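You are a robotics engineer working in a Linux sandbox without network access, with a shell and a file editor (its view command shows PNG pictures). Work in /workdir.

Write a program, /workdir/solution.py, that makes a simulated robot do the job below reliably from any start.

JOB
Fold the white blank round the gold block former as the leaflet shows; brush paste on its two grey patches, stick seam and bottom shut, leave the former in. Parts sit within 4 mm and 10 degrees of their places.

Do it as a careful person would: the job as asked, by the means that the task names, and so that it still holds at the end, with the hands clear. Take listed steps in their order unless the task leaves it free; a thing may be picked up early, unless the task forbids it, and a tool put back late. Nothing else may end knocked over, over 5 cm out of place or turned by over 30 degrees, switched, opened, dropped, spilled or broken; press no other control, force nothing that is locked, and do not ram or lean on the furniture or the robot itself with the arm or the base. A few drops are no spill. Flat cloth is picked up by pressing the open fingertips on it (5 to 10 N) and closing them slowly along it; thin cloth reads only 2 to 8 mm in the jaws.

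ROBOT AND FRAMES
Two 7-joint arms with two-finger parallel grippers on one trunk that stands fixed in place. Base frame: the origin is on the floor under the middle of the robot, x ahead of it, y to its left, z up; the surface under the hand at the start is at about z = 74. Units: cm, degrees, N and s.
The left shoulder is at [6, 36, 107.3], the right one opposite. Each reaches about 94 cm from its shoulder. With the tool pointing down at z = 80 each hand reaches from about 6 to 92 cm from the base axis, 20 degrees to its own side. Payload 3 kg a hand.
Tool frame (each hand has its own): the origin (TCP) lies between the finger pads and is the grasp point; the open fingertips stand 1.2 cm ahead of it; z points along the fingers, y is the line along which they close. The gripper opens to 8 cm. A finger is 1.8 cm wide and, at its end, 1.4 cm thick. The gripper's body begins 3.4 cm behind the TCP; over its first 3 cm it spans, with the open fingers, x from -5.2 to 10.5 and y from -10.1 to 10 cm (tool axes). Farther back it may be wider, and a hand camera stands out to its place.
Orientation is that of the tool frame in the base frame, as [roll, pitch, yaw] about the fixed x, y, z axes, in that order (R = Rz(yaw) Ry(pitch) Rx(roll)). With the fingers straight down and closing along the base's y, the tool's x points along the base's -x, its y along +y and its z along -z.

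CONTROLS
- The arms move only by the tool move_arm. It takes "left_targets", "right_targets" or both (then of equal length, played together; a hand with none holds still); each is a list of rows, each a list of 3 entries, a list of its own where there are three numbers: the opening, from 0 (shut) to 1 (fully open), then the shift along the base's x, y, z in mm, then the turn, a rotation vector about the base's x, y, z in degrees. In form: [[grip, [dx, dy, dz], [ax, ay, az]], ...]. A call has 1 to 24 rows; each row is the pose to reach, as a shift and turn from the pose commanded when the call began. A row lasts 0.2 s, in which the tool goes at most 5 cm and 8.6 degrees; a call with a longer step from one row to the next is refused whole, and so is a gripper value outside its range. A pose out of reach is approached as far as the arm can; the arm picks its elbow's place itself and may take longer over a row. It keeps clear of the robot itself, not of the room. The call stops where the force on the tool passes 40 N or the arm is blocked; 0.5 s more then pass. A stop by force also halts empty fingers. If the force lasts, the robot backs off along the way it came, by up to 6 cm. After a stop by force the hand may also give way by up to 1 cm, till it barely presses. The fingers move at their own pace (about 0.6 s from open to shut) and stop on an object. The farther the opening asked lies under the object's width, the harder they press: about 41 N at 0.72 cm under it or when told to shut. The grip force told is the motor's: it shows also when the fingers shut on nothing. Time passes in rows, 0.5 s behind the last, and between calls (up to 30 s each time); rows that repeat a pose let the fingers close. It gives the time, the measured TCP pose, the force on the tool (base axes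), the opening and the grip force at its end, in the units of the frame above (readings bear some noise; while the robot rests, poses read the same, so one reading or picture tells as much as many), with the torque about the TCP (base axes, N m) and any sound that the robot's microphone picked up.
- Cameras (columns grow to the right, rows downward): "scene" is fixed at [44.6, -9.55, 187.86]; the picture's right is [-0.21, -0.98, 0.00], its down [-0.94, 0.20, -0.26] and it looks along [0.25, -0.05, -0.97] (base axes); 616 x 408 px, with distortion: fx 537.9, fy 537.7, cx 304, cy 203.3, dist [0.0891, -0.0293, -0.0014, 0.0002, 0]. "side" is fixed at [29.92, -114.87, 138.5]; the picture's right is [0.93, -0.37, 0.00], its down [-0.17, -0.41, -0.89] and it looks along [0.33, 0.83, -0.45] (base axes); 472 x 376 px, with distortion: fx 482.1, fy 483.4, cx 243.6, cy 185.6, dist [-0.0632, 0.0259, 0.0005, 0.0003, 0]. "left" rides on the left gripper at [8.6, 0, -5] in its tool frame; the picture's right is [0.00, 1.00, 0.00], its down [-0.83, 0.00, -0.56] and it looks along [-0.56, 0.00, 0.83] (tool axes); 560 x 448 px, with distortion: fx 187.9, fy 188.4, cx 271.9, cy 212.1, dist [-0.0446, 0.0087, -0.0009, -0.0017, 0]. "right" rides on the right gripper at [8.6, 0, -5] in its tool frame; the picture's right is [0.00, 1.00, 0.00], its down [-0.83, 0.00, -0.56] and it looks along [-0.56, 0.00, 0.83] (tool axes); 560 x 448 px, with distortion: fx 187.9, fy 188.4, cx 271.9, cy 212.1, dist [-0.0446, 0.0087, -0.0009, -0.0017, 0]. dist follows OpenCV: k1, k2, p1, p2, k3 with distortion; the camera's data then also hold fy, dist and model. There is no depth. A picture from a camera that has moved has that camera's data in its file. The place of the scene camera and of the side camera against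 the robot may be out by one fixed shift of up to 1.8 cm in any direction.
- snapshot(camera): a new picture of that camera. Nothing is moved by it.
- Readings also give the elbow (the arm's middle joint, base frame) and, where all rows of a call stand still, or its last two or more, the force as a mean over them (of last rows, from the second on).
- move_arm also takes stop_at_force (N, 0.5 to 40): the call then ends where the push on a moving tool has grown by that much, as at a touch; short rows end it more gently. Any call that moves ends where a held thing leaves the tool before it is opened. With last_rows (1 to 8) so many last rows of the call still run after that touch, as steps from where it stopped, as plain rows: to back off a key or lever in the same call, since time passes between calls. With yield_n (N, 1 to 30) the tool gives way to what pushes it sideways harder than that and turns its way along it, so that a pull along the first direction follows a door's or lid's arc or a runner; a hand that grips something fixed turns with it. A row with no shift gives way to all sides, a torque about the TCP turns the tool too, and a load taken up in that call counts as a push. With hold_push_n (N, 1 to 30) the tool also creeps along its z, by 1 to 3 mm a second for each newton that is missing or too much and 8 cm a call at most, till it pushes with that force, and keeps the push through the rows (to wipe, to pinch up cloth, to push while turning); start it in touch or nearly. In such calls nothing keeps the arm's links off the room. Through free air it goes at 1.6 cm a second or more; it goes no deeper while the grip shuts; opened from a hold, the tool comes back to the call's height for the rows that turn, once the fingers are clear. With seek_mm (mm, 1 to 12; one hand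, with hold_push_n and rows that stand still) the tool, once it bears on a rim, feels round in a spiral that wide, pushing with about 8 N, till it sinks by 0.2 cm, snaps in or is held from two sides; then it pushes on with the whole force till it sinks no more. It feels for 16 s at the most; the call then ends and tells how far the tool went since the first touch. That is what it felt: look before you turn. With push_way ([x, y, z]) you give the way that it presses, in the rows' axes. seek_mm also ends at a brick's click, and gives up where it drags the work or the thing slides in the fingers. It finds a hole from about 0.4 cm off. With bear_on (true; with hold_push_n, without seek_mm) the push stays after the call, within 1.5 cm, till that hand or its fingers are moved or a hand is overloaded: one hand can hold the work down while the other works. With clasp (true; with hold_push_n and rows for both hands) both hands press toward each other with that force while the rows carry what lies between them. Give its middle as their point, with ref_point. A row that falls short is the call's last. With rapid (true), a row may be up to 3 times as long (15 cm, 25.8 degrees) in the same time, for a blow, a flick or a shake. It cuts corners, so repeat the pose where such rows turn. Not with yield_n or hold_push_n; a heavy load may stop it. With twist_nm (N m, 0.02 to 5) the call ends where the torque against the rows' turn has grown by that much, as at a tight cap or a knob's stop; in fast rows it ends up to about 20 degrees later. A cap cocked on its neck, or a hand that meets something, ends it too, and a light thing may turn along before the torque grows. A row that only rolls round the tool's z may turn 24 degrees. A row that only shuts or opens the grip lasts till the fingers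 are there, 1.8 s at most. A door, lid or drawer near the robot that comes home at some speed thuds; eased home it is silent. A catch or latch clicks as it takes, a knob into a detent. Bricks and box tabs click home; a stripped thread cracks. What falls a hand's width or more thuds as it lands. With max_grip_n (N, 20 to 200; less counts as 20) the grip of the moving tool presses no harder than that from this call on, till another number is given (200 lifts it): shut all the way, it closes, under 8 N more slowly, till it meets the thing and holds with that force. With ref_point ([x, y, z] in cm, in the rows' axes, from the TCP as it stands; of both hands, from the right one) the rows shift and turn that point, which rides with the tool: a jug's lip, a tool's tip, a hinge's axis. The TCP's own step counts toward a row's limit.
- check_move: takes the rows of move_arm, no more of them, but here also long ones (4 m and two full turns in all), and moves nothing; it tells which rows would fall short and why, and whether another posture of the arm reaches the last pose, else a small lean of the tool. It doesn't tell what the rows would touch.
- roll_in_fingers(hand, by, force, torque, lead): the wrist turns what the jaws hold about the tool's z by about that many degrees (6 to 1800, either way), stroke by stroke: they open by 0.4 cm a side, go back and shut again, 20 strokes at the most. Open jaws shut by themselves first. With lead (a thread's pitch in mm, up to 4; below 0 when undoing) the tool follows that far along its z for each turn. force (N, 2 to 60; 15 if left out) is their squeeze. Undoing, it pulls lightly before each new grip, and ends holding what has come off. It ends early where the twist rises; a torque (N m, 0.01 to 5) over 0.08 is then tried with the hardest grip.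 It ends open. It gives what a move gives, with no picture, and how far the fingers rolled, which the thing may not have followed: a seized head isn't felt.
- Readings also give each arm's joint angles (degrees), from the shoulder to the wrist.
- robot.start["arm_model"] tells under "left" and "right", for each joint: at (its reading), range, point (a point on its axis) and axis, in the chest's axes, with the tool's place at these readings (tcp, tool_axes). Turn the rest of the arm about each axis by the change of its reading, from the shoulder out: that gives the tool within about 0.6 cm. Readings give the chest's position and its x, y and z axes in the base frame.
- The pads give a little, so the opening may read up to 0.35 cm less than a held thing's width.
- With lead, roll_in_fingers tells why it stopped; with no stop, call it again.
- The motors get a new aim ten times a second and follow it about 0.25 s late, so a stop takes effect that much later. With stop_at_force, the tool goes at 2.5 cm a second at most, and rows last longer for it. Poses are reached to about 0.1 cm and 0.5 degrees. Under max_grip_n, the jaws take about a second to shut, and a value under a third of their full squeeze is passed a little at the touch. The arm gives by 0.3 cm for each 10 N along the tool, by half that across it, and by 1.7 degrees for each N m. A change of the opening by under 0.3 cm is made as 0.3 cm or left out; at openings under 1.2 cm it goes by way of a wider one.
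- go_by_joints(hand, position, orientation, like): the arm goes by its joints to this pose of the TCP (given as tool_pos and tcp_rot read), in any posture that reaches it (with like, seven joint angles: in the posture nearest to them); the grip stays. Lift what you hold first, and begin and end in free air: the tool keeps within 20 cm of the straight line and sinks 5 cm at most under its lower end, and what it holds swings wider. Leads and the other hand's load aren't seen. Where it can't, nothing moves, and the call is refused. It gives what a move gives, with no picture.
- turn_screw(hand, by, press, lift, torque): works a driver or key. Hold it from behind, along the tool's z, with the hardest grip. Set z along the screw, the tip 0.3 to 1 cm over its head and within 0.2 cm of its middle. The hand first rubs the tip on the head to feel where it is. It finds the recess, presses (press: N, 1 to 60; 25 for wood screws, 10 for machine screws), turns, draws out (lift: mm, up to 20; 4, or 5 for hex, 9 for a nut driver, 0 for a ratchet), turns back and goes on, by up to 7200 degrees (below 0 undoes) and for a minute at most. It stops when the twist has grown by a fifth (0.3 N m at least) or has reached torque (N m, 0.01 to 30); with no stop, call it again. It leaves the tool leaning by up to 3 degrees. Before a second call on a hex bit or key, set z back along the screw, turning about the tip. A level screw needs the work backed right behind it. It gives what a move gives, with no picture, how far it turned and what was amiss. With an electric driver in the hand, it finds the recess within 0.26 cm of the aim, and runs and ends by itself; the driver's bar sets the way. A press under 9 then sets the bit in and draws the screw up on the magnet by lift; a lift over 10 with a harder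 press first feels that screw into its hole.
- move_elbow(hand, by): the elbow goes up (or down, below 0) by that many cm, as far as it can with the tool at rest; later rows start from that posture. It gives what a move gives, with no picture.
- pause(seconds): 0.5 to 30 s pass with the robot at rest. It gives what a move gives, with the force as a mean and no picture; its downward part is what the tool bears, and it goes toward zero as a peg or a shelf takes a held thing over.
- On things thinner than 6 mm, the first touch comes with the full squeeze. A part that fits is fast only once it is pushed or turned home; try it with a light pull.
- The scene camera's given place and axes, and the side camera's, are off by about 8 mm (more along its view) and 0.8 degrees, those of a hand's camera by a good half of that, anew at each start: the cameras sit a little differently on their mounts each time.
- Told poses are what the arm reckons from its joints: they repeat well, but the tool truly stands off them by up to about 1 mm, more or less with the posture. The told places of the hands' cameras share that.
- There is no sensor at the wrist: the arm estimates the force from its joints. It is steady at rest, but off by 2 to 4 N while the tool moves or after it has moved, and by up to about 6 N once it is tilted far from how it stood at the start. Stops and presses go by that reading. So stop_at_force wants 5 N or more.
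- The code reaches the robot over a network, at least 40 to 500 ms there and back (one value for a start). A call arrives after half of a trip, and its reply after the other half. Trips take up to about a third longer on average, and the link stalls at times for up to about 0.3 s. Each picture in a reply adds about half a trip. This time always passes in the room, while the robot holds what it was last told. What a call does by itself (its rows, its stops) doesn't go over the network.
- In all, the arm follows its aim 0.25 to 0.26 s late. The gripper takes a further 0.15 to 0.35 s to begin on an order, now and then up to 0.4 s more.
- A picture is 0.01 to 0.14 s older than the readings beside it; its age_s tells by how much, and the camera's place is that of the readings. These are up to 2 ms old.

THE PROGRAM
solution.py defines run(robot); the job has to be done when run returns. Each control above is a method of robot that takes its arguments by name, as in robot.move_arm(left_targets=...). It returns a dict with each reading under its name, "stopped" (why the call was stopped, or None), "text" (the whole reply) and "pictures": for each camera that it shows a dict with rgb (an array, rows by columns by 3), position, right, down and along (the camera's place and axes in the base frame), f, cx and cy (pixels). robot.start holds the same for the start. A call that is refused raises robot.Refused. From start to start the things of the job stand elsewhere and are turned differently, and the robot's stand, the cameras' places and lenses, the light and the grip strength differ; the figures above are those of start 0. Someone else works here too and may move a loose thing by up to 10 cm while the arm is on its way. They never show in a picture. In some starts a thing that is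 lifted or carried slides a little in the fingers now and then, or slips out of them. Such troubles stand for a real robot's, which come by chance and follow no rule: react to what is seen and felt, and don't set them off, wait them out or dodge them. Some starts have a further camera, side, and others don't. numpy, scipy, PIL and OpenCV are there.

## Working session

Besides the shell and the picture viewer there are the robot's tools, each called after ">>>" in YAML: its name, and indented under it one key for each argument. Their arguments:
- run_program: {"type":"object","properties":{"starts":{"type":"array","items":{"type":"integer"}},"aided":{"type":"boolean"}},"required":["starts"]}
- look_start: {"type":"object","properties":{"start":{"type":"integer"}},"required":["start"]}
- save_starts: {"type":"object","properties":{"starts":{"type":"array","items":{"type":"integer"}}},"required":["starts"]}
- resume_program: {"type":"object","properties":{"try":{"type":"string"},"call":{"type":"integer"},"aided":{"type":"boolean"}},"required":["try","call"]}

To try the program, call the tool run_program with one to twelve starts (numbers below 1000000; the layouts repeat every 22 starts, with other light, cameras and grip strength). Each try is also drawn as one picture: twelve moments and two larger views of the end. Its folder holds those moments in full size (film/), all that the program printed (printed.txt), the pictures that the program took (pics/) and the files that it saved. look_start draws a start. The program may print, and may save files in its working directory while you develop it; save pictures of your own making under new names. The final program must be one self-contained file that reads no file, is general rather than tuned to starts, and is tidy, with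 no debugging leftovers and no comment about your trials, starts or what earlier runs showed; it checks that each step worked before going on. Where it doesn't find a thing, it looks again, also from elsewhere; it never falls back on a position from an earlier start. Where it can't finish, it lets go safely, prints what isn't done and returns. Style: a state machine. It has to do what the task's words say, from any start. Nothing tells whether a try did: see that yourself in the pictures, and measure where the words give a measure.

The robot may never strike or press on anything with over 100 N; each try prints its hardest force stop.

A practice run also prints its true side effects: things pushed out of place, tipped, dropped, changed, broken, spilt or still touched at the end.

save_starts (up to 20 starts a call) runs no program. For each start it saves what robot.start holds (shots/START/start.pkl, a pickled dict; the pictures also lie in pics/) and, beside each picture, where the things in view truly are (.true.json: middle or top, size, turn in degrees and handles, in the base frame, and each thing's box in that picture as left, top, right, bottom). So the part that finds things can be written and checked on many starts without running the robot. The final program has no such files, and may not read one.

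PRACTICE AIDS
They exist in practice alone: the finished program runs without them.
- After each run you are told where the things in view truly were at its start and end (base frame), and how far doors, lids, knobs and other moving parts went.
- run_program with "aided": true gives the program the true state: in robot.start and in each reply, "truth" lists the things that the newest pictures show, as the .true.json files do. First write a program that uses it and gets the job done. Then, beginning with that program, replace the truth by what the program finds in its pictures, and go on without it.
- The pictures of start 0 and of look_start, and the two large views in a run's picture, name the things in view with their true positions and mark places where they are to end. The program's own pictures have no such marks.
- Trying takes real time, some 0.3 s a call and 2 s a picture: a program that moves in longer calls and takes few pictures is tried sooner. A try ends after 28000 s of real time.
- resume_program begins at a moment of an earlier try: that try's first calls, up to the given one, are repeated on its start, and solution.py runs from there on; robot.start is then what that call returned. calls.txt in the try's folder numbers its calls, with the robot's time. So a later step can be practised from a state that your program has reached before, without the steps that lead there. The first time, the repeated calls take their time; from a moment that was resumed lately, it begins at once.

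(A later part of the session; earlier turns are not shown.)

```bash
cd /workdir && cat src/e_layout.py src/f_job.py src/z_debug.py
```

```text
# ---------------------------------------------------------------- room on the table

GRASP = 4.65
GAP = 2.5
CENTROID = np.array([3.8, 7, 0])
FOLD_YAW = 90


def outline(corners, spacing=1.5):
    return np.vstack([np.linspace(a, b, int(norm(b - a) / spacing) + 1, endpoint=False)
                      for a, b in zip(corners, np.roll(corners, -1, 0))])


def hull(faces):
    points = np.vstack([corners for _, corners in faces])
    return points[cv2.convexHull(points[:, :2].astype(np.float32), returnPoints=False).ravel()]


def depth_inside(mask):
    return (ndimage.distance_transform_edt(mask) - ndimage.distance_transform_edt(~mask)) * CELL


def covered(corners):
    """The cells of the table grid under a convex outline."""
    mask = np.zeros(GRID_X.shape, np.uint8)
    cv2.fillConvexPoly(mask, np.array(cell(corners)[::-1], np.int32).T.copy(), 1)
    return mask > 0


def shadow(thing, view):
    """The cells that a thing hides from a view."""
    rays = thing.corners(thing.state) - view.origin
    return covered(hull([(WOOD, view.origin + rays * (TABLE - view.origin[2]) / rays[:, 2:])]))


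BLANK_RIM = outline(hull(blank_model()))
FORMER_RIM = outline(hull(former_model()))
LOADED_RIM = np.vstack([BLANK_RIM, FORMER_RIM + [0, HOME, 0]])
BACK_RIM = outline(rectangle(-HALF, HALF, 0, LENGTH))
HANDS_AREA = np.mgrid[-22:27:15j, -14:17:10j, 0:1].reshape(3, -1).T


def holding(frame, side, lift=0.0):
    """The pose that holds a former standing at a frame; side says which end the camera is over."""
    return frame.pose((0, 0, GRASP + lift), 90 * side)


def sides(hand, *frames):
    """The ways in which a hand can hold a former at all of these frames."""
    return [side for side in (1, -1) if all(reachable(hand, holding(frame, side)) for frame in frames)]


def between(a, b, n):
    """n frames on the straight way from frame a to frame b, turning about the blank's centroid."""
    start, end = a(CENTROID)[:2], b(CENTROID)[:2]
    return [about(start + (end - start) * t, a.yaw + (b.yaw - a.yaw) * t) for t in np.arange(1, n + 1) / n]


def about(centroid, yaw):
    return Frame(*(centroid - (rz(yaw) @ CENTROID)[:2]), yaw)


def crowding(clearances, wanted):
    return np.sum(np.maximum(0, wanted - np.asarray(clearances)) ** 2)


class Layout:
    """Where the table is bare, not counting the blank and the former, and what follows from that."""

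    def __init__(self, views, blank, former, pot):
        self.blank, self.former, self.pot = blank, former, pot
        bare, taken, hidden = (np.zeros(GRID_X.shape, bool) for _ in range(3))
        for view in views:
            behind = ndimage.binary_dilation(shadow(blank, view) | shadow(former, view), iterations=4)
            wood = view.plan(WOOD)
            bare |= wood > 0.5 if view.eye.calibrated else ndimage.binary_erosion(wood > 0.5, iterations=3)
            taken |= (wood <= 0.5) & ~behind
            hidden |= behind
        bare |= hidden & ~taken
        bare = ndimage.binary_opening(ndimage.binary_closing(bare, iterations=2), iterations=3)
        pieces, _ = ndimage.label(bare)
        bare = pieces == pieces[cell(blank.frame(CENTROID))]
        bare &= ~covered(pot.frame(disc(3, 0)))
        before_edge = (np.cumsum(bare, 0) == 0) & bare.any(0)
        self.table, self.room = depth_inside(bare), depth_inside(bare | before_edge)
        spots = [Frame(x, y, FOLD_YAW) for x in range(50, 63) for y in range(-14, 11)]
        self.site = min(spots, key=self.site_cost)

    def clearance(self, frame, rim, things=()):
        """How far a rim at a frame stays from whatever is on the table, the given things included."""
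        points = frame(rim)
        gaps = [self.room[cell(points)].min()]
        for thing in things:
            edge = hull(thing.faces())[:, :2].astype(np.float32)
            gaps += [-cv2.pointPolygonTest(edge, (float(x), float(y)), True) for x, y, _ in points]
        return min(gaps)

    def support(self, frame, rim):
        return self.table[cell(frame(rim))].min()

    def site_cost(self, site):
        """The hands need room on three sides, and the arm on the pot's side some more."""
        beside_pot = -site.local(self.pot.frame((0, 0, 0)))[0]
        return (crowding(self.clearance(site, HANDS_AREA), 3) + crowding(self.support(site, BACK_RIM), 3)
                + 0.5 * crowding(beside_pot, 34) + 0.3 * norm(site.xy - (57, -1)))

    def at_site(self, frame):
        return abs(wrap(frame.yaw - FOLD_YAW)) < 5 and norm(frame.xy - self.site.xy) < 2

    def loadable(self, frame, margin=0.0):
        """Whether the right hand can set the former on a blank that lies at a frame."""
        seat = frame.moved(0, HOME)
        return (spare_reach('right', holding(seat, 1)) > margin
                and self.clearance(seat, FORMER_RIM[FORMER_RIM[:, 1] > 5]) > 1.2 + margin)

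    def blank_shift(self):
        """The easiest slide that makes the blank loadable."""
        frame = self.blank.frame
        shifts = [r * np.array([cosd(a), sind(a)]) for r in range(3, 19, 2) for a in range(0, 360, 15)]

        def cost(shift):
            way = [Frame(*(frame.xy + shift * t), frame.yaw) for t in (0.25, 0.5, 0.75, 1)]
            gaps = [self.clearance(f, BLANK_RIM, [self.former]) for f in way]
            return norm(shift) + 4 * crowding(gaps, 2) + 500 * (not self.loadable(way[-1], 2))
        return min(shifts, key=cost)

    def former_spot(self, cost, turns=(0,)):
        """The cheapest place for the former, clear of the rest, from which it can go on."""
        frame = self.former.frame
        spots = [Frame(x, y, frame.yaw + turn) for x in range(38, 80, 3) for y in range(-25, 25, 3) for turn in turns]
        best, best_cost = None, 400
        for spot, least in sorted(((s, norm(frame.offset(s) * [1, 1, 0.1])) for s in spots), key=lambda pair: pair[1]):
            if least < best_cost:
                total = least + cost(spot) + 4 * crowding(
                    [self.clearance(spot, FORMER_RIM, [self.blank]), self.support(spot, FORMER_RIM) + 2], 3)
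                if total < best_cost:
                    best, best_cost = spot, total
        if best is None:
            raise Setback('there is no room for the former')
        return best

    def drag_way(self, side):
        """Cost and frames of the best way to the site for the blank under the held former.

        It slides to a roomy place, turns there as far as the wrist allows and slides on.
        """
        start = self.blank.frame
        first, last = (holding(f.moved(0, HOME), side) for f in (start, self.site))
        az = near(first[3], mid_azimuth('right', first))
        limits = mid_azimuth('right', last) + np.array([-1, 1]) * (WRIST_RANGE - 6) - az
        needed = wrap(FOLD_YAW - start.yaw)
        turn, left_over = min(((np.clip(t, *limits), abs(t - np.clip(t, *limits)))
                               for t in (needed, needed - 360 * np.sign(needed))), key=lambda pair: pair[1])
        end = about(self.site(CENTROID)[:2], start.yaw + turn)
        options = []
        for pivot in self.site(CENTROID)[:2] + np.mgrid[-3:16:3, -15:10:3].reshape(2, -1).T:
            before, after = about(pivot, start.yaw), about(pivot, end.yaw)
            lengths = norm(before.xy - start.xy), norm(end.xy - after.xy)
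            way = (between(start, before, int(lengths[0] / 2) + 1) + between(before, after, int(abs(turn) / 6) + 1)
                   + between(after, end, int(lengths[1] / 2) + 1))
            gaps = [min(self.clearance(f, LOADED_RIM), self.support(f, BACK_RIM) + 3) for f in way]
            options.append((crowding(gaps, 4) + 0.3 * sum(lengths), way))
        cost, way = min(options, key=lambda option: option[0])
        return cost + 0.05 * abs(turn) + 20 * (left_over > 3), way


# ---------------------------------------------------------------- the job

WALL_HAND, FRONT_HAND = 'right', 'left'
# The fingertips' edges on the camera's side and on the other, in tool axes.
UPPER, LOWER = np.array([0.9, 0, 1.2]), np.array([-0.9, 0, 1.2])
BRUSH_GRIP, BRUSH_LENGTH = 10.0, 8.8
SURVEYS = ((48, 14, -22), (54, 8, -28), (42, 24, -14))


def arc(centre, a0, a1, r0, r1, step=5):
    n = int(np.ceil(abs(a1 - a0) / step)) + 1
    return [(centre[0] + r * cosd(a), centre[1] + r * sind(a))
            for a, r in zip(np.linspace(a0, a1, n), np.linspace(r0, r1, n))]


class Job:
    """The state machine: each state is a method that returns the next state."""

    def __init__(self, robot):
        self.robot, self.arms = robot, Arms(robot)
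        self.eyes = {hand: Eye() for hand in HANDS}
        self.blank = Thing('blank', blank_model, PAPER, OPEN)
        self.former = Thing('former', former_model, GOLD)
        self.pot = Thing('paste pot', pot_model, BLUE)
        self.layout = None
        self.visits = Counter()

    def run(self):
        state = self.survey
        while state:
            self.visits[state.__name__] += 1
            if self.visits[state.__name__] > 8:
                print('Not done:', state.__name__)
                return
            state = self.enter(state)

    def enter(self, state):
        try:
            return state()
        except Setback as setback:
            print(f'{state.__name__}: {setback}')
            if state.__name__ in ('survey', 'choose', 'slide_blank', 'slide_former', 'relay', 'seat'):
                for hand in HANDS:
                    self.arms.grip(hand, 3.6)
                    self.arms.rise(hand, 24)
                return self.survey
            return None

    # ------------------------------------------------------------ looking

    def look(self, hand):
        return View(self.robot.snapshot(camera=hand)['pictures'][hand], self.eyes[hand])

    def others(self, thing):
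        return [t for t in (self.blank, self.former) if t is not thing]

    def locate(self, thing, view, good=0.8):
        """Find a thing in a view, near where it is expected or else anywhere. Gives how far it is off."""
        before = thing.frame
        (share,), (number,) = fit(thing, [view], self.others(thing), (1.5, 0.8, 0.4, 0.2))
        if share < good or number < 8:
            if search(thing, [view], self.others(thing)) < good - 0.15:
                thing.put(before)
                raise Setback(f'the {thing.name} is not to be seen')
            fit(thing, [view], self.others(thing))
        return norm(before.offset(thing.frame) * [1, 1, 0.15 * (thing is not self.pot)])

    def calibrate(self, hand, thing, point):
        """See a thing from three sides, which tells how the camera sits on the hand."""
        views = []
        hover = within_reach(hand, (*point[:2], TABLE + 27, 0, 0, 0))
        for turn in (0, -85, 85):
            self.arms.move(hand, np.r_[hover[:3], 180 + bearing(hand, hover) / 2 + turn, 0, 0])
            views.append(self.look(hand))
        eye = self.eyes[hand]
        self.locate(thing, views[0])
        shares, _ = fit(thing, views, self.others(thing), (2, 1.2, 0.6, 0.3, 0.2), calibrate=True)
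        eye.calibrated = shares.min() > 0.8
        if not eye.calibrated:
            eye.mount = np.zeros(6)
            raise Setback(f'the views of the {thing.name} do not agree')
        return views

    def survey(self):
        """Find the three things and map the bare table."""
        x, left, right = SURVEYS[(self.visits['survey'] - 1) % len(SURVEYS)]
        views = []
        for tilt in (5, -15):
            self.arms.move_both({'left': (x, left, 107, 180, tilt, 0), 'right': (x, right, 107, 180, tilt, 0)}, 8)
            views += [self.look(hand) for hand in HANDS]
        for thing, others in ((self.former, []), (self.blank, [self.former]), (self.pot, [])):
            if search(thing, views[2:], others) < 0.6:
                raise Setback(f'the {thing.name} is not to be seen')
        self.arms.park('left')
        close = self.calibrate('right', self.blank, self.blank.frame(CENTROID))
        for thing in (self.former, self.pot):
            fit(thing, [views[3]] + close, self.others(thing), (2, 1, 0.5, 0.3))
        self.layout = Layout(views + close, self.blank, self.former, self.pot)
        return self.choose

    # ------------------------------------------------------------ the former onto the blank

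    def choose(self):
        """Decide what brings the blank, with the former on it, nearer to where it is folded."""
        blank, former = self.blank.frame, self.former.frame
        x, y, turn = blank.moved(0, HOME + GAP).offset(former)
        slack = 1 + 0.3 * max(0, self.visits['seat'] - 2)
        if self.layout.at_site(blank) and abs(x) < 0.14 * slack and abs(y) < 0.4 and abs(turn) < 0.8 * slack:
            return self.paste
        if not self.layout.loadable(blank):
            return self.slide_blank
        if sides('right', former, blank.moved(0, HOME)):
            return self.seat
        if sides('left', former) or sides('right', former):
            return self.relay
        return self.slide_former

    def slide(self, hand, point, shift):
        """Press the shut fingertips on a point and draw it along the table."""
        arms = self.arms
        arms.park(OTHER[hand])
        poses = [np.r_[point - tool(bearing(hand, point), tilt) @ (0, 0, 1.2), bearing(hand, point), tilt, 0]
                 for tilt in range(0, 41, 5)]
        pose = next((p for p in poses if spare_reach(hand, p) > 1), poses[-1])
        arms.rise(hand, 22)
        arms.move(hand, within_reach(hand, pose + [0, 0, 16, 0, 0, 0]), opening=0)
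        arms.settle(hand, pose + [0, 0, 1.2, 0, 0, 0], step=2.5)
        if not arms.touch(hand, (0, 0, -1.6)):
            raise Setback('nothing lies under the fingers')
        arms.shift(hand, (0, 0, -0.25))
        arms.shift(hand, np.r_[shift, 0], step=1)
        arms.rise(hand, 24)

    def slide_blank(self):
        shift = self.layout.blank_shift()
        frame = self.blank.frame
        self.slide('right', frame(CENTROID), 1.1 * shift)
        self.blank.put(Frame(*(frame.xy + shift), frame.yaw))
        self.arms.move('right', within_reach('right', np.r_[self.blank.frame(CENTROID)[:2], TABLE + 26, 260, 0, 0]), opening=8)
        self.locate(self.blank, self.look('right'))
        return self.choose

    def slide_former(self):
        frame = self.former.frame
        hand = max(HANDS, key=lambda h: spare_reach(h, holding(frame, 1)))
        spot = self.layout.former_spot(lambda s: 500 * (max(spare_reach(h, holding(s, 1)) for h in HANDS) < 3))
        self.slide(hand, frame((0, 0, 5.3)), spot.xy - frame.xy)
        self.former.put(spot)
        self.arms.move(hand, within_reach(hand, np.r_[spot.xy, TABLE + 24, self.arms.pose[hand][3], 0, 0]), opening=8)
        self.locate(self.former, self.look(hand))
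        return self.choose

    def grasp_former(self, hand, side):
        """Take the former by the bridge between its pockets. Gives False if it was found elsewhere."""
        arms = self.arms
        arms.rise(hand, 18)
        arms.move(hand, within_reach(hand, holding(self.former.frame, side, 14)), opening=3.7)
        if self.locate(self.former, self.look(hand)) > 2.5:
            raise Setback('the former is not where it was')
        frame = self.former.frame
        arms.settle(hand, holding(frame, side, 6), holding(frame, side, 2.6), step=2.5)
        if arms.move(hand, holding(frame, side), step=0.5, stop_at_force=9):
            raise Setback('the fingers missed the pockets')
        arms.grip(hand, 0)
        self.check_hold(hand, BRIDGE, 'former')

    def check_hold(self, hand, width, name):
        if not width - 0.5 < self.arms.width(hand) < width + 0.2:
            raise Setback(f'the {name} is not in the fingers')

    def carry_former(self, hand, side, target):
        """Lift the held former and set it down at a frame."""
        arms = self.arms
        lift = 1 if norm(self.former.frame.offset(target) * [1, 1, 0.2]) < 4 else 7
        arms.shift(hand, (0, 0, lift), step=1.5)
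        arms.move(hand, holding(target, side, lift), step=3)
        self.check_hold(hand, BRIDGE, 'former')
        arms.settle(hand, holding(target, side, 0.7), step=1.5)
        if not arms.touch(hand, (0, 0, -1.3)):
            raise Setback('the former met nothing to stand on')
        self.former.put(target)

    def release_former(self, hand):
        self.arms.grip(hand, 3.7)
        self.arms.shift(hand, (0, 0, 2.5), step=1)
        self.arms.rise(hand, 24)

    def relay(self):
        """Set the former down where the right hand can take it on to the blank."""
        hand = 'left' if sides('left', self.former.frame) else 'right'
        self.arms.park(OTHER[hand])
        if not self.eyes[hand].calibrated:
            self.calibrate(hand, self.former, self.former.frame.xy)
        frame, seat = self.former.frame, self.blank.frame.moved(0, HOME)

        def cost(spot):
            onward = all(sides('right', spot.moved(0, 0, t), seat) for t in (-4, 4))
            return 500 * (not (onward and sides(hand, frame, spot) and spare_reach('right', holding(spot, 1)) > 2))
        spot = self.layout.former_spot(cost, (0, -30, 30, -60, 60))
        side = min(sides(hand, frame, spot), key=lambda s: abs(wrap(frame.yaw + 90 * s - mid_azimuth(hand, frame.xy))))
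        self.grasp_former(hand, side)
        self.carry_former(hand, side, spot)
        self.release_former(hand)
        self.locate(self.former, self.look(hand))
        return self.choose

    def seat(self):
        """Put the former on the back panel and, still holding it, draw the blank to the site."""
        arms, hand, blank = self.arms, 'right', self.blank.frame
        arms.park('left')
        options = sides(hand, self.former.frame, blank.moved(0, HOME))
        if self.layout.at_site(blank):
            way, seat = [], blank.moved(0, HOME + GAP)
            side = min(options, key=lambda s: abs(near(blank.yaw + 90 * s, mid_azimuth(hand, seat.xy)) - arms.pose[hand][3]))
        else:
            (_, way), side = min(((self.layout.drag_way(s), s) for s in options), key=lambda pair: pair[0][0])
            seat = blank.moved(0, HOME)
        self.grasp_former(hand, side)
        self.carry_former(hand, side, seat)
        if way:
            level = arms.pose[hand][2] - TABLE - GRASP
            arms.shift(hand, (0, 0, -0.15))
            arms.move(hand, *[holding(f.moved(0, HOME), side, level - 0.15) for f in way])
            arms.shift(hand, (0, 0, 0.15))
            self.blank.put(way[-1])
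            self.former.put(way[-1].moved(0, HOME))
        self.release_former(hand)
        view = self.look(hand)
        self.locate(self.former, view)
        self.locate(self.blank, view)
        return self.choose

    def paste(self):
        return None


def run(robot):
    Job(robot).run()


np.set_printoptions(precision=2,suppress=True,linewidth=200)
import pickle
class Spy:
    def __init__(s,r): s._r=r; s.T={t['name']:t for t in r.start.get('truth',[])}; s.log=[]; s.state=''; s.fresh=set()
    def __getattr__(s,k):
        f=getattr(s._r,k)
        if k in('start','Refused'): return f
        def g(**a):
            r=f(**a)
            if k=='snapshot':
                for t in r.get('truth',[]): s.T[t['name']]=t; s.fresh.add(t['name'])
            if 'time' in r: s.log.append((s.state,k,{x:r[x] for x in r if x.startswith(('left_','right_','time','stopped'))},[t for t in r.get('truth',[])] if k=='snapshot' else None))
            if k=='move_arm':
                extra=[l for l in r['text'].split('\n') if not l.startswith(('time','left_','right_','chest','left joints','right joints','stops so far'))]
                if extra and not (r['stopped'] and 'stop_at_force' in a): print('   TEXT',str(extra)[:200])
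            return r
        return g
def angles(T): return ' '.join('%s=%.0f'%(''.join(w[0] for w in k[16:].split()),t['now']) for k,t in sorted(T.items()) if 'now' in t and 'blank' in k)
def trueW(T,fresh):
    if 'white bag blank' in fresh: b=T['white bag blank']; return Frame(*b['centre'][:2],b['yaw']).moved(0,-8.13)
    if 'white bag blank front' in fresh and 'gold block former' in fresh and T['white bag blank front']['now']>80: return Frame(*T['white bag blank front']['centre'][:2],T['gold block former']['yaw']).moved(0,-8.23)
_enter=Job.enter
def enter(j,state):
    s=j.robot; s.state=state.__name__; s.fresh=set(); n=_enter(j,state); T=s.T
    if state.__name__!='choose':
        o='%s t=%.0f'%(state.__name__,j.arms.reply['time']); W=trueW(T,s.fresh)
        if W: o+=' W(%.1f %.1f %.0f) err%s'%(*W.xy,W.yaw,W.offset(j.blank.frame))
        if 'gold block former' in s.fresh:
            f=T['gold block former']; F=Frame(*f['centre'][:2],f['yaw']); o+=' Ferr%s'%F.offset(j.former.frame)
            if W: o+=' FinW%s'%W.offset(F)
        if state.__name__=='survey' and j.layout: o+=' site%s'%j.layout.site.xy
        if state.__name__ not in('survey','seat','relay','slide_blank','slide_former'): o+=' '+angles({k:T[k] for k in s.fresh})
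        print(o)
    return n
Job.enter=enter
def run(robot):
    s=Spy(robot); j=Job(s)
    try: j.run()
    finally: pickle.dump((s.log,robot.start['arm_model']),open('log.pkl','wb'))
```

```bash
cd /workdir && cat dev/steps2.py dev/base2.py
```

```text
A,B='right','left'
def place(b,T,gap,site=(58,-1)):
    W=work(T); F=former(T); h='right'; y=10.3+gap
    b.go('left',[45,45,100])
    b.go(h,F.pose((0,0,12),-90),g=3.6)
    b.go(h,F(0,0,2.0),step=2); b.grip(h,0); b.up(h,8)
    b.go(h,W.pose((0,y,12),-90))
    b.go(h,W(0,y,5.5),step=2); b.go(h,W(0,y,4.5),step=.3)
    c=Frame([*site,74],90)(3.8,7,0)
    def at(a): return Frame(c-rz(a)@[3.8,7,0],a).pose((0,y,4.5),-90)
    b.go(h,at(W.yaw),step=2)
    b.path(h,[at(a) for a in np.linspace(W.yaw,90,30)],step=2,turn=7)
    W=work(b.show('dragged',(h,)))
    b.up(h,.6); b.go(h,W.pose((0,y,5.1),-90)); b.go(h,W(0,y,4.65),step=.3)
    b.grip(h,3.6); b.up(h,16)
    return work(b.show('placed',(h,)))
def paste(b,W,pot):
    h='right'
    b.go(h,pot.pose((-8,16,20),95,-15),g=4); b.go(h,pot(0,0,20),step=2)
    b.go(h,pot(0,0,10),step=2); b.grip(h,0); b.go(h,pot(0,0,18),step=1.5); b.go(h,pot(0,12,18))
    b.go(h,W.pose((19.0,2.6,16),100,-15)); b.go(h,W(19,2.6,8.8+2.6),step=2); b.go(h,W(19,2.6,8.8+1.9),step=.4)
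    b.go(h,W(19,14.6,8.8+1.9),step=.6); b.up(h,7.5)
    b.go(h,pot.pose((0,12,18),95,-15)); b.go(h,pot(0,0,18),step=2); b.go(h,pot(0,0,10),step=1.5); b.grip(h,0); b.go(h,pot(0,0,18),step=1.5); b.go(h,pot(0,12,18))
    b.go(h,W.pose((-1.2,-2.7,18),100,-15)); b.go(h,W(-1.2,-2.7,8.8+2),step=2); b.go(h,W(-1.2,-2.7,8.8+1.1),step=.3)
    b.go(h,W(1.2,-2.7,8.8+1.1),step=.3); b.up(h,8.3)
    b.go(h,pot.pose((0,12,18),95,-15)); b.go(h,pot(0,0,18),step=2); b.go(h,pot(0,0,10.05),step=1.5); b.grip(h,4); b.up(h,12); b.go(h,pot(0,12,22))
    b.go(h,W.pose((-8,8,12),0,45),g=8)
    return work(b.show('pasted',(h,)))
def tube(b,W):
    l,r=A,B
    PL=lambda x,z,t=45,at=U,y=9:W.pose((x,y,z),0,t,at=at)
    PR=lambda x,z,t=45,at=U,y=8:W.pose((x,y,z),180,t,at=at)
    b.go(l,PL(-16,10),g=8); b.go(l,PL(-15,1.6),step=2)
    b.go(r,PR(14,14,y=5.5),g=0); b.go(r,PR(7,6,y=5.5)); b.go(r,PR(5.05,3.5,y=5.5),step=1)
    b.go(l,PL(-12.2,1.6),step=1)
    b.path(l,[PL(*p) for p in arc((-5,0),165,86,7.36,7.36)],step=1)
    b.path(l,[PL(-3.6,7.2,at=U),PL(-3.9,5.9,at=L),PL(-3.5,5.5,at=L),PL(-3.5,5.25,at=L)],step=.4)
    b.wait(12); W=work(b.show('flap',(l,r)))
    b.path(l,[PL(-4.5,7,at=L),PL(-8,7.5,at=L),PL(-12,6),PL(-11,3.2)],step=1)
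    b.path(l,[PL(*p,t=t,y=10.5) for p,t in zip(arc((-5,0),140,88,4.9,4.5),np.linspace(45,65,12))],step=1)
    b.go(r,PR(9,8,y=5.5)); b.go(r,PR(23,8,y=5.5)); b.go(r,PR(22.5,1.5,y=5.5),step=2); b.go(r,PR(19.8,1.5,y=5.5),step=.7)
    P=lambda pts,**k:[PR(*p,y=5.5,**k) for p in pts]
    b.path(r,P(arc((5,0),5.8,30,14.85,14.5,3)+arc((5,0),30,55,14.5,13.2,4)+arc((5,0),55,110,13.2,12.9,4)),step=1.2)
    b.path(r,P(arc((5,5.7),135,160,6.3,7.4,4)+arc((5,5.7),160,182,7.4,8.3,2.5),at=L),step=1); b.wait(10); b.show('seam',(l,r))
    b.go(l,PL(-14,7,60),step=1); b.go(r,PR(-3.3,7.5,at=L,y=5.5),step=.5); b.go(r,PR(3,13,at=L,y=8))
    return work(b.show('tube',(l,r)))
def P(W,h,x,y,z,t=45,at=U,edge=0,a=0):
    s=1 if h==A else -1
    return W.pose((x,y,z),a if h==A else 180-a,t,at=np.array(at)+[0,-s*edge,0])
def tucks(b,W):
    for h,o,s in ((A,B,-1),(B,A,1)):
        k=dict(edge=5.35,a=42)
        b.go(h,P(W,h,14*s,6,12),g=8); b.go(h,P(W,h,10*s,-1.8,8,55,**k))
        b.go(o,P(W,o,-3*s,12,9,at=L),g=0); b.go(o,P(W,o,-3*s,12,5.3,at=L),step=.7)
        b.go(h,P(W,h,6*s,-1.8,3.1,55,**k),step=1.5)
        for a0,a1 in ((20,90),(90,105),(105,120)):
            b.path(h,[P(W,h,s*(5-1.7*sind(a)),.26-1.7*cosd(a),3.1,55,**k) for a in np.linspace(a0,a1,6)],step=.5); b.show('%d'%a1,(h,))
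        b.wait(15); print(b.last[h+'_joint angles'])
        b.path(h,[P(W,h,3.8*s,-.5,3.1,55,**k),P(W,h,7*s,-2.5,3.1,55,**k),P(W,h,12*s,-2,10,**k)],step=1); b.show('free',(h,))
        if h==A: b.go(o,P(W,o,8,12,10))
def touching(W,h,x,y,z,n,t,a):
    """closed fingertip centred about (x,y,z), just outside the plane there with normal n"""
    R=tool(a if h==A else 180-a,t); n=np.array(n)
    return P(W,h,*(np.array([x,y,z])+n*(abs(n@R[:,0])*.9+abs(n@R[:,1])*1.4)),t,at=(0,0,1.2),a=a)
def bottom(b,W):
    h,o=B,A
    I=lambda f,rho=2.0:touching(W,h,1,.13-rho*cosd(f),5.66-rho*sind(f),(0,-sind(f),cosd(f)),55,60)
    b.go(h,I(0)+[0,0,3,0,0,0],g=0)
    for a0,a1 in ((5,60),(60,90),(90,110),(110,128)):
        b.path(h,[I(f) for f in np.linspace(a0,a1,7)],step=.5); b.show('inner%d'%a1,(h,))
    b.wait(15); print(b.last[h+'_joint angles'],b.last['left_elbow'],b.last['right_elbow'])
    b.path(h,[I(90),I(55)],step=1); b.go(h,P(W,h,0,-5.5,4,40,edge=1.4,a=60),step=1.5); b.show('free',(h,))
    O=lambda y,z:P(W,h,0,y,z,40,edge=1.4,a=60)
    b.path(h,[O(-5.2,1.38),O(-3.3,1.38)],step=.6); b.show('scoop',(h,))
    for a0,a1 in ((23,55),(55,70),(70,80),(80,88)):
        b.path(h,[O(-r*cosd(f),r*sind(f)) for f,r in zip(np.linspace(a0,a1,5),np.linspace(3.55 if a0<30 else 3.1,3.1,5))],step=.5); b.show('outer%d'%a1,(h,))
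    b.up(o,6); b.show('hold off',(h,))
    b.go(o,W.pose((0,26,12),90),g=4); b.go(o,W(0,25,3.5),step=2)
    for y in (23.6,22.8,22,21.5,21.2,21):
        b.go(o,W(0,y,3.5),step=.4); b.show('push %.1f'%y,(h,))
    b.wait(10); b.go(o,W(0,24,3.5)); b.up(o,10); b.go(h,O(-1,3.1),step=.5); b.show('off',(h,)); b.go(h,O(-5,6)); b.go(h,P(W,h,0,-4,10,45,a=60),g=8); b.wait(5); b.show('end',(h,'scene'))
import numpy as np, cv2, pickle
from scipy.spatial.transform import Rotation as Rot
np.set_printoptions(precision=2,suppress=True,linewidth=200)
HANDS=('left','right')
def unit(v):
    v=np.asarray(v,float); return v/np.linalg.norm(v)
def sind(a): return np.sin(np.radians(a))
def cosd(a): return np.cos(np.radians(a))
def wrap(a): return (a+180)%360-180
def rz(a): c,s=cosd(a),sind(a); return np.array([[c,-s,0],[s,c,0],[0,0,1]])
def ry(a): c,s=cosd(a),sind(a); return np.array([[c,0,s],[0,1,0],[-s,0,c]])
def rx(a): c,s=cosd(a),sind(a); return np.array([[1,0,0],[0,c,-s],[0,s,c]])
DOWN=np.diag([1.,-1,-1])
def tool(az,tilt=0,roll=0):
    """camera toward azimuth az; fingers lean toward az by tilt, toward az+90 by roll"""
    return rz(az)@ry(-tilt)@rx(roll)@DOWN
MID={'left':125,'right':235}
def near(a,ref): return ref+wrap(a-ref)
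class Frame:
    def __init__(s,o,yaw): s.o=np.array(o,float); s.yaw=yaw; s.R=rz(yaw)
    def __call__(s,*p): return s.o+s.R@np.ravel(p)
    def inv(s,p): return s.R.T@(np.array(p)-s.o)
    def pose(s,p,az,tilt=0,roll=0,at=(0,0,0)):
        """pose with tool point `at` on the frame's point p"""
        return np.r_[s(p)-tool(s.yaw+az,tilt,roll)@at,s.yaw+az,tilt,roll]
BASE=Frame([0,0,0],0)
def ang(A,B): return np.degrees(Rot.from_matrix(A@B.T).magnitude())
class Bot:
    def __init__(s,robot):
        s.r=robot; s.last=robot.start; s.q={h:np.array([0,0,0,MID[h],0,0.]) for h in HANDS}; s.g={}
        for h in HANDS: s.sync(h); s.g[h]=min(8,robot.start[h+'_width'])
    def meas(s,h):
        e=Rot.from_matrix(Rot.from_euler('xyz',s.last[h+'_tcp_rot'],degrees=True).as_matrix()@DOWN).as_euler('ZYX',degrees=True)
        return np.r_[s.last[h+'_tool_pos'],near(e[0],s.q[h][3]),-e[1],e[2]]
    def sync(s,h): s.q[h]=s.meas(h)
    def rows(s,h,pts,step=4.5,turn=8,g=None):
        out=[]; q=s.q[h]; g=s.g[h] if g is None else g
        for w in pts:
            w=q.copy() if w is None else np.array(w,float)
            if len(w)==3: w=np.r_[w,q[3:]]
            if abs(wrap(w[3]-q[3]))<60: w[3]=near(w[3],q[3])
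            else: w[3]=near(w[3],MID[h])
            n=max(1,int(np.ceil(np.linalg.norm((w-q)[:3])/step-1e-6)),int(np.ceil(np.linalg.norm((w-q)[3:])/turn-1e-6)))
            while max(ang(tool(*(q+(w-q)*i/n)[3:]),tool(*(q+(w-q)*(i+1)/n)[3:])) for i in range(n))>8.3: n+=1
            out+=[(q+(w-q)*i/n,g) for i in range(1,n+1)]; q=w
        return out
    def play(s,plan,**kw):
        n=max(map(len,plan.values())); plan={h:r+[r[-1]]*(n-len(r)) for h,r in plan.items()}
        i=0
        while i<n:
            m=min(24,n-i)
            for h,r in plan.items():
                while m>1 and max(np.abs(x[0]-s.q[h])[3:].sum() for x in r[i:i+m])>150: m-=1
            a={h+'_targets':[[float(g/8),list(map(float,(q-s.q[h])[:3]*10)),list(map(float,Rot.from_matrix(tool(*q[3:])@tool(*s.q[h][3:]).T).as_rotvec(degrees=True)))] for q,g in r[i:i+m]] for h,r in plan.items()}
            s.last=s.r.move_arm(**a,**kw); i+=m; bad=False
            short='out of reach' in s.last['text']
            for h,r in plan.items():
                s.q[h],s.g[h]=r[i-1]
                q=s.meas(h); e=np.linalg.norm((q-s.q[h])[:3]); ea=ang(tool(*q[3:]),tool(*s.q[h][3:]))
                if e>.8 or ea>1.5: print('  off',h,q-s.q[h])
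                if s.last['stopped'] or short or 'hold_push_n' in kw or e>1.5: s.sync(h)
            extra=[l for l in s.last['text'].split('\n') if not l.startswith(('time','left_','right_','chest','left joints','right joints','stops so far'))]
            if extra and not s.last['stopped']: print('  TEXT',extra)
            if s.last['stopped']: print('  STOP',s.last['stopped'][:70]); return False
            if short: return False
        return True
    def path(s,h,pts,step=4.5,turn=8,g=None,**kw): return s.play({h:s.rows(h,pts,step,turn,g)},**kw)
    def go(s,h,q,step=4.5,turn=8,g=None,**kw): return s.path(h,[q],step,turn,g,**kw)
    def grip(s,h,g,n=3,**kw): return s.path(h,[None]*n,g=g,**kw)
    def up(s,h,dz,step=3,g=None): return s.go(h,s.q[h][:3]+[0,0,dz],step,g=g)
    def wait(s,t): s.last=s.r.pause(seconds=t)
    def F(s,h): return np.array(s.last[h+'_wrist_force'])
    def truth(s,cams=('scene',)):
        T={}
        for c in cams:
            for t in s.r.snapshot(camera=c)['truth']: T[t['name']]=t
        return T
    def show(s,tag,cams=('scene',)):
        T=s.truth(cams)
        o=tag+' t=%.0f '%s.last['time']+' '.join('%s=%.1f'%(k[16:].replace(' bottom flap','').replace(' ','_'),t['now']) for k,t in sorted(T.items()) if 'now' in t and 'blank' in k)
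        if 'white bag blank' in T or ('gold block former' in T and 'white bag blank front' in T):
            W=work(T); o+=' | W %s %s'%(W.o,W.yaw)
            if 'gold block former' in T: f=T['gold block former']; o+=' former %s %s'%(W.inv(f['centre'])-[0,10,2.65],wrap(f['yaw']-W.yaw))
        print(o.replace('_side','').replace('_tuck','T').replace('_flap',''),'F',s.last['left_wrist_force'],s.last['right_wrist_force']); return T
def work(T):
    if 'white bag blank' not in T:
        a=T['gold block former']['yaw']; c=T['white bag blank front']['centre']; return Frame(np.array([c[0],c[1],74])+rz(a)@[0,-8.23,0],a)
    b=T['white bag blank']; return Frame(np.array(b['centre'])+rz(b['yaw'])@[0,-8.13,0],b['yaw'])
def former(T):
    f=T['gold block former']; return Frame(f['centre'],f['yaw'])
U=(0.9,0,1.2); L=(-0.9,0,1.2)
def arc(c,a0,a1,r0,r1,step=5):
    n=int(np.ceil(abs(a1-a0)/step))
    return [(c[0]+r*cosd(a),c[1]+r*sind(a)) for a,r in zip(np.linspace(a0,a1,n+1),np.linspace(r0,r1,n+1))]
```

```bash
cd /workdir && ls runs/025_start6 runs/025_start6/pics runs/024_start6/pics pics | head -80; cat runs/024_start6/printed.txt | tail -40; cat runs/025_start6/printed.txt | tail -30; cat dev/vis.py dev/mont.py dev/kin.py
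```

```text
pics:
a.png
m.png
m0.png
m1.png
m18.png
m2.png
m9.png
s0.png
s1.png
s10.png
s11.png
s12.png
s13.png
s14.png
s15.png
s16.png
s17.png
s18.png
s19.png
s2.png
s20.png
s21.png
s22.png
s23.png
s3.png
s4.png
s5.png
s6.png
s7.png
s8.png
s9.png

runs/024_start6/pics:
000_left.json
000_left.png
000_right.json
000_right.png
000_scene.json
000_scene.png
000_side.json
000_side.png
016_right.json
016_right.png
023_right.json
023_right.png
064_right.json
064_right.png
078_right.json
078_right.png
079_left.json
079_left.png
093_right.json
093_right.png
094_left.json
094_left.png
098_right.json
098_right.png
099_left.json
099_left.png
107_right.json
107_right.png
110_right.json
110_right.png
112_right.json
112_right.png
116_right.json
116_right.png
125_left.json
125_left.png
127_left.json
127_left.png
129_left.json
129_left.png
133_left.json
133_left.png

runs/025_start6:
calls.txt
film
dragged t=26 front=8.1 inner=21.5 left=11.0 leftT=24.0 outer=25.5 right=2.2 rightT=24.0 seam=22.0 | W [58.02 -1.63 74.  ] 87.0 former [-0.05  2.83  0.15] 3.0 F [1.2, -1.0, 0.3] [-0.6, 1.9, 2.3]
placed t=32 front=8.1 inner=21.5 left=11.0 leftT=24.0 outer=25.5 right=2.2 rightT=24.0 seam=22.0 | W [58.02 -1.53 74.  ] 87.0 former [-0.04  2.73  0.05] 0.0 F [1.3, -0.4, -0.2] [0.6, -0.4, -0.8]
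pasted t=97 front=8.1 inner=21.5 left=11.0 leftT=24.0 outer=22.7 right=2.2 rightT=24.0 seam=22.0 | W [58.02 -1.53 74.  ] 87.0 former [-0.04  2.73  0.05] 0.0 F [1.2, 0.4, 0.7] [0.5, 0.0, -1.1]
flap t=128 front=8.2 inner=21.5 left=89.9 leftT=24.0 outer=22.7 right=2.8 rightT=24.0 seam=92.0 | W [58.11 -1.37 74.  ] 86.0 former [-0.03  2.84  0.05] 0.0 F [3.0, 3.2, -1.2] [-0.1, -0.1, 8.1]
seam t=164 front=87.9 inner=21.5 left=89.7 leftT=24.0 outer=22.7 right=91.3 rightT=24.0 seam=87.4 | W [58.21 -1.17 74.  ] 86.0 former [-0.03  2.84  0.05] 0.0 F [1.9, 2.2, 5.6] [0.1, -1.4, 0.1]
tube t=170 front=87.9 inner=21.5 left=89.7 leftT=24.0 outer=22.7 right=91.3 rightT=24.0 seam=87.4 | W [58.21 -1.17 74.  ] 86.0 former [-0.03  2.84  0.05] 0.0 F [3.8, 0.8, -1.0] [0.1, -0.1, 0.4]
90 t=180 front=87.9 inner=21.5 left=89.7 leftT=92.4 outer=22.7 right=91.3 rightT=24.0 seam=87.4 | W [58.21 -1.17 74.  ] 86.0 former [-0.02  2.74  0.05] 0.0 F [1.2, 2.3, 10.3] [0.9, 0.3, -1.0]
105 t=182 front=87.9 inner=21.5 left=89.7 leftT=108.4 outer=22.7 right=91.3 rightT=24.0 seam=87.4 | W [58.21 -1.17 74.  ] 86.0 former [-0.02  2.74  0.05] 0.0 F [1.5, 2.3, 10.2] [1.1, 0.7, -1.0]
120 t=184 front=87.9 inner=21.5 left=89.7 leftT=122.4 outer=22.7 right=91.3 rightT=24.0 seam=87.4 | W [58.21 -1.17 74.  ] 86.0 former [-0.02  2.74  0.05] 0.0 F [1.5, 2.2, 10.2] [1.9, 1.0, -1.5]
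[-23.5, 79.4, 57.6, 84.1, -10.3, 61.6, 71.4]
free t=204 front=88.2 inner=21.5 left=90.1 leftT=72.6 outer=22.7 right=91.0 rightT=24.0 seam=87.0 | W [58.21 -1.17 74.  ] 86.0 former [-0.02  2.74  0.05] 0.0 F [2.4, 1.3, 10.1] [0.8, 1.5, -1.7]
90 t=216 front=89.4 inner=21.5 left=91.3 leftT=72.6 outer=22.7 right=89.8 rightT=92.3 seam=85.8 | W [58.21 -0.77 74.  ] 86.0 former [0.08 2.75 0.05] 0.0 F [2.5, 0.2, -1.9] [0.7, 0.5, 17.0]
105 t=218 front=89.4 inner=21.5 left=91.3 leftT=72.6 outer=22.7 right=89.8 rightT=101.9 seam=85.8 | W [58.21 -0.77 74.  ] 86.0 former [0.08 2.75 0.05] 0.0 F [2.1, 0.3, -1.3] [0.6, 0.5, 16.8]
120 t=220 front=89.4 inner=21.5 left=91.3 leftT=72.6 outer=22.7 right=89.8 rightT=114.8 seam=85.8 | W [58.21 -0.77 74.  ] 86.0 former [0.08 2.75 0.05] 0.0 F [2.7, 0.5, -1.8] [0.7, 0.5, 16.5]
[17.1, 63.1, 5.0, 70.0, 43.9, 80.8, 43.4]
free t=240 front=89.4 inner=21.5 left=91.3 leftT=72.6 outer=22.7 right=89.8 rightT=67.6 seam=85.8 | W [58.21 -0.77 74.  ] 86.0 former [0.07 2.85 0.05] 0.0 F [3.3, 0.2, -1.0] [0.6, 0.5, 16.9]
inner60 t=245 front=89.4 inner=57.0 left=91.3 leftT=72.6 outer=22.8 right=89.8 rightT=69.5 seam=85.8 | W [58.21 -0.77 74.  ] 86.0 former [0.07 2.85 0.05] 0.0 F [3.0, -1.2, 0.1] [0.6, 0.3, 16.3]
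inner90 t=248 front=89.4 inner=85.3 left=91.3 leftT=86.6 outer=22.8 right=89.8 rightT=86.8 seam=85.8 | W [58.21 -0.77 74.  ] 86.0 former [0.07 2.85 0.05] 0.0 F [2.2, -0.8, 0.2] [0.6, 0.2, 16.5]
inner110 t=250 front=89.4 inner=103.2 left=91.3 leftT=112.3 outer=22.8 right=89.8 rightT=108.3 seam=85.8 | W [58.11 -0.77 74.  ] 86.0 former [0.08 2.75 0.05] 0.0 F [5.0, -2.0, 0.2] [0.5, 0.2, 16.3]
inner128 t=252 front=89.4 inner=119.8 left=91.3 leftT=136.6 outer=22.8 right=89.8 rightT=126.7 seam=85.8 | W [58.11 -0.77 74.  ] 86.0 former [0.08 2.75 0.05] 0.0 F [7.9, -0.9, -0.6] [0.4, 0.1, 16.6]
[19.5, 64.5, 3.9, 64.8, 34.5, 92.6, 36.6] [36.0, 24.71, 113.49] [33.11, -46.4, 122.29]
free t=271 front=89.2 inner=70.9 left=91.0 leftT=82.1 outer=22.8 right=90.0 rightT=78.8 seam=86.0 | W [58.02 -0.63 74.  ] 87.0 former [0.16 2.74 0.05] -1.0 F [1.1, 0.4, -0.1] [0.5, 0.3, 16.7]
scoop t=274 front=89.2 inner=70.8 left=91.0 leftT=82.1 outer=25.2 right=90.0 rightT=78.7 seam=86.0 | W [58.02 -0.63 74.  ] 87.0 former [0.16 2.74 0.05] -1.0 F [1.7, -0.9, -0.9] [0.5, 0.2, 15.9]
outer55 t=276 front=89.2 inner=70.8 left=91.0 leftT=82.1 outer=52.9 right=90.0 rightT=78.7 seam=86.0 | W [58.02 -0.63 74.  ] 87.0 former [0.16 2.74 0.05] -1.0 F [1.9, -0.6, -1.9] [0.5, 0.2, 16.0]
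outer70 t=278 front=89.2 inner=78.3 left=91.0 leftT=82.6 outer=66.4 right=90.0 rightT=83.0 seam=86.0 | W [58.02 -0.63 74.  ] 87.0 former [0.16 2.74 0.05] -1.0 F [2.5, 0.3, -0.4] [0.5, 0.2, 16.9]
outer80 t=280 front=89.2 inner=83.6 left=91.0 leftT=85.7 outer=76.7 right=90.0 rightT=85.9 seam=86.0 | W [58.02 -0.63 74.  ] 87.0 former [0.16 2.74 0.05] -1.0 F [1.4, -0.6, -1.7] [0.5, 0.2, 16.4]
outer88 t=281 front=89.2 inner=86.6 left=91.0 leftT=87.4 outer=83.2 right=90.0 rightT=87.5 seam=86.0 | W [58.02 -0.63 74.  ] 87.0 former [0.16 2.74 0.05] -1.0 F [2.5, 0.4, -0.8] [0.5, 0.2, 16.5]
hold off t=283 front=89.2 inner=86.6 left=91.0 leftT=87.4 outer=83.4 right=90.0 rightT=87.5 seam=86.0 | W [58.02 -0.63 74.  ] 87.0 former [0.15 2.84 0.05] 0.0 F [3.8, -0.5, -0.6] [1.5, 1.2, -1.8]
push 23.6 t=290 front=89.1 inner=89.0 left=91.0 leftT=88.7 outer=88.9 right=90.0 rightT=88.8 seam=86.1 | W [58.32 -0.53 74.  ] 87.0 former [0.06 2.64 0.05] 0.0 F [1.2, -1.2, -0.4] [-1.4, -0.5, 0.0]
push 22.8 t=291 front=89.1 inner=89.0 left=91.0 leftT=88.7 outer=88.9 right=90.0 rightT=88.8 seam=86.1 | W [58.32 -0.53 74.  ] 87.0 former [0.01 1.84 0.05] 0.0 F [1.4, -1.0, 0.2] [-0.7, -0.8, 0.0]
push 22.0 t=292 front=89.1 inner=89.0 left=91.0 leftT=88.7 outer=88.9 right=90.0 rightT=88.8 seam=86.1 | W [58.32 -0.53 74.  ] 87.0 former [0.04 1.14 0.05] 0.0 F [1.6, -0.9, 0.1] [-0.4, 0.2, -0.6]
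push 21.5 t=294 front=89.1 inner=89.0 left=91.0 leftT=88.7 outer=88.9 right=90.0 rightT=88.8 seam=86.1 | W [58.32 -0.53 74.  ] 87.0 former [0.07 0.64 0.05] 0.0 F [1.7, -0.8, -0.2] [-0.1, 0.7, -1.3]
push 21.2 t=295 front=89.1 inner=89.0 left=91.0 leftT=88.7 outer=88.9 right=90.0 rightT=88.8 seam=86.1 | W [58.32 -0.53 74.  ] 87.0 former [0.08 0.34 0.05] 0.0 F [1.8, -1.2, -0.3] [-0.5, 0.9, -1.1]
push 21.0 t=296 front=89.1 inner=89.0 left=91.0 leftT=88.7 outer=88.9 right=90.0 rightT=88.8 seam=86.1 | W [58.41 -0.67 74.  ] 86.0 former [0.05 0.34 0.05] 0.0 F [4.1, -1.5, -0.9] [-2.4, 0.8, -1.3]
off t=310 front=89.1 inner=89.0 left=91.0 leftT=88.7 outer=88.9 right=90.0 rightT=88.8 seam=86.1 | W [58.22 -0.43 74.  ] 87.0 former [-0.02  0.33  0.05] 0.0 F [0.6, -0.6, -1.3] [0.0, -0.1, -0.9]
end t=319 front=89.1 inner=89.0 left=91.0 leftT=88.7 outer=88.9 right=90.0 rightT=88.8 seam=86.1 | W [58.22 -0.43 74.  ] 87.0 former [-0.02  0.33  0.05] 0.0 F [1.5, -0.9, -0.7] [0.0, -0.7, -0.7]
import json,glob,pickle,time,sys
for f in sorted(glob.glob('/workdir/src/[a-y]_*.py')): exec(compile(open(f).read(),f,'exec'))
np.set_printoptions(precision=2,suppress=True,linewidth=200)
def pic(path):
    c=json.load(open(path[:-4]+'.json')); c['rgb']=cv2.imread(path)[:,:,::-1].copy(); return c
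def things(): return Thing('blank',blank_model,PAPER,OPEN),Thing('former',former_model,GOLD),Thing('pot',pot_model,BLUE)
def true(T):
    b=T['white bag blank']; f=T['gold block former']
    return Frame(*b['centre'][:2],b['yaw']).moved(0,-8.13),Frame(*f['centre'][:2],f['yaw']),Frame(*T['paste pot']['centre'][:2],0)
def overlay(view,ths,sc=2,reach=.3):
    im=cv2.resize(np.clip(view.rgb,0,255).astype(np.uint8)[:,:,::-1],None,fx=sc,fy=sc,interpolation=cv2.INTER_CUBIC)
    for th in ths:
        mix,n,off,met=view.edges(th,[t for t in ths if t is not th],reach); px=view.project(mix@th.corners(th.state)); m=(px*n).sum(1)-off
        for p,k,e in zip(px,met,m): cv2.circle(im,tuple(np.rint(((p+.5)*sc-.5)*16).astype(int)),20,(0,200,0) if k and abs(e)<.5 else (255,0,0) if k and abs(e)<1 else (0,0,255),-1,cv2.LINE_AA,4)
    return im
import sys,cv2,numpy as np
# usage: mont.py out cols scale files...
out,cols,sc=sys.argv[1],int(sys.argv[2]),float(sys.argv[3])
ims=[]
for f in sys.argv[4:]:
    crop=None
    if '@' in f: f,c=f.split('@'); crop=list(map(int,c.split(',')))
    im=cv2.imread(f)
    if crop: im=im[crop[1]:crop[3],crop[0]:crop[2]]
    im=cv2.resize(im,None,fx=sc,fy=sc,interpolation=cv2.INTER_CUBIC if sc>1 else cv2.INTER_AREA)
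    cv2.putText(im,f.split('/')[-1][:-4],(3,14),0,0.5,(0,255,255),1); ims.append(im)
h=max(i.shape[0] for i in ims); w=max(i.shape[1] for i in ims)
rows=(len(ims)+cols-1)//cols
o=np.zeros((h*rows,w*cols,3),np.uint8)
for k,im in enumerate(ims): o[k//cols*h:k//cols*h+im.shape[0],k%cols*w:k%cols*w+im.shape[1]]=im
cv2.imwrite(out,o)
import numpy as np
from scipy.spatial.transform import Rotation as Rot
def rodr(a,t):
    K=np.array([[0,-a[2],a[1]],[a[2],0,-a[0]],[-a[1],a[0],0]])
    return np.eye(3)+np.sin(t)*K+(1-np.cos(t))*K@K
class Chain:
    def __init__(s,start,h):
        m=start['arm_model'][h]; s.at=np.array(m['at']); s.rng=np.array(m['range'])
        o=np.array(start['chest position']); s.pt=np.array(m['point'])+o
        s.ax=np.array(m['axis']); s.ax/=np.linalg.norm(s.ax,axis=1)[:,None]
        s.tcp=np.array(m['tcp'])+o; s.R=Rot.from_matrix(np.array(m['tool_axes']).T).as_matrix()
    def fk(s,q):
        R=np.eye(3); t=np.zeros(3); P=[];A=[]
        for i in range(7):
            P.append(R@s.pt[i]+t); A.append(R@s.ax[i])
            r=rodr(s.ax[i],np.radians(q[i]-s.at[i])); t=R@(s.pt[i]-r@s.pt[i])+t; R=R@r
        return R@s.tcp+t,R@s.R,np.array(P),np.array(A)
    def ik(s,p,R,q0,n=60,null=0.0):
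        q=np.array(q0,float); mid=s.rng.mean(1); half=(s.rng[:,1]-s.rng[:,0])/2
        for k in range(n):
            t,Rt,P,A=s.fk(q)
            e=np.r_[p-t,20*Rot.from_matrix(R@Rt.T).as_rotvec()]
            if np.linalg.norm(e)<0.02 and (not null or k>n*0.7): break
            J=np.vstack([np.cross(A,t-P).T,20*A.T])
            Ji=J.T@np.linalg.inv(J@J.T+0.5*np.eye(6))
            dq=np.degrees(Ji@e)
            if null and k<n*0.7:
                g=-((q-mid)/half)**5*null; dq+=g-Ji@(J@g)
            dq*=min(1,15/np.abs(dq).max()); q=np.clip(q+dq,s.rng[:,0]+1,s.rng[:,1]-1)
        t,Rt,P,A=s.fk(q)
        e=np.r_[p-t,20*Rot.from_matrix(R@Rt.T).as_rotvec()]
        return q,np.linalg.norm(e),np.minimum(q-s.rng[:,0],s.rng[:,1]-q).min()
```

View /workdir/start0/pics/000_scene.png

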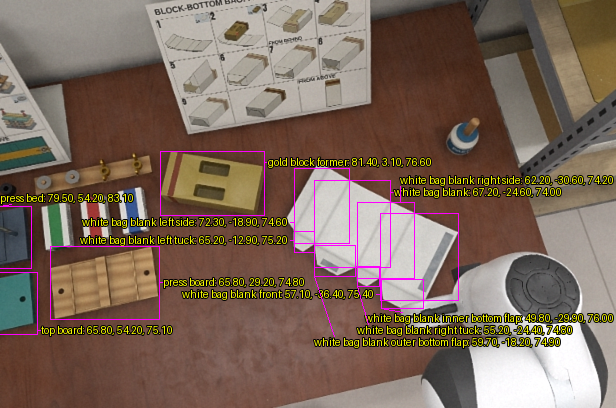

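```bash
cd /workdir && ls runs/024_start6/pics/*.png runs/025_start6/pics/*.png | sed 's/.*pics.//' | tr '\n' ' '; python3 dev/mont.py pics/a.png 4 0.7 runs/024_start6/pics/{064_right,078_right,079_left,093_right,094_left,098_right,099_left,107_right,112_right,116_right,125_left,133_left}.png
```

```text
000_left.png 000_right.png 000_scene.png 000_side.png 016_right.png 023_right.png 064_right.png 078_right.png 079_left.png 093_right.png 094_left.png 098_right.png 099_left.png 107_right.png 110_right.png 112_right.png 116_right.png 125_left.png 127_left.png 129_left.png 133_left.png 134_left.png 137_left.png 139_left.png 142_left.png 144_left.png 149_left.png 151_left.png 153_left.png 155_left.png 157_left.png 159_left.png 162_left.png 166_left.png 168_left.png 170_left.png 172_left.png 174_left.png 176_left.png 182_left.png 186_left.png 187_scene.png 
```

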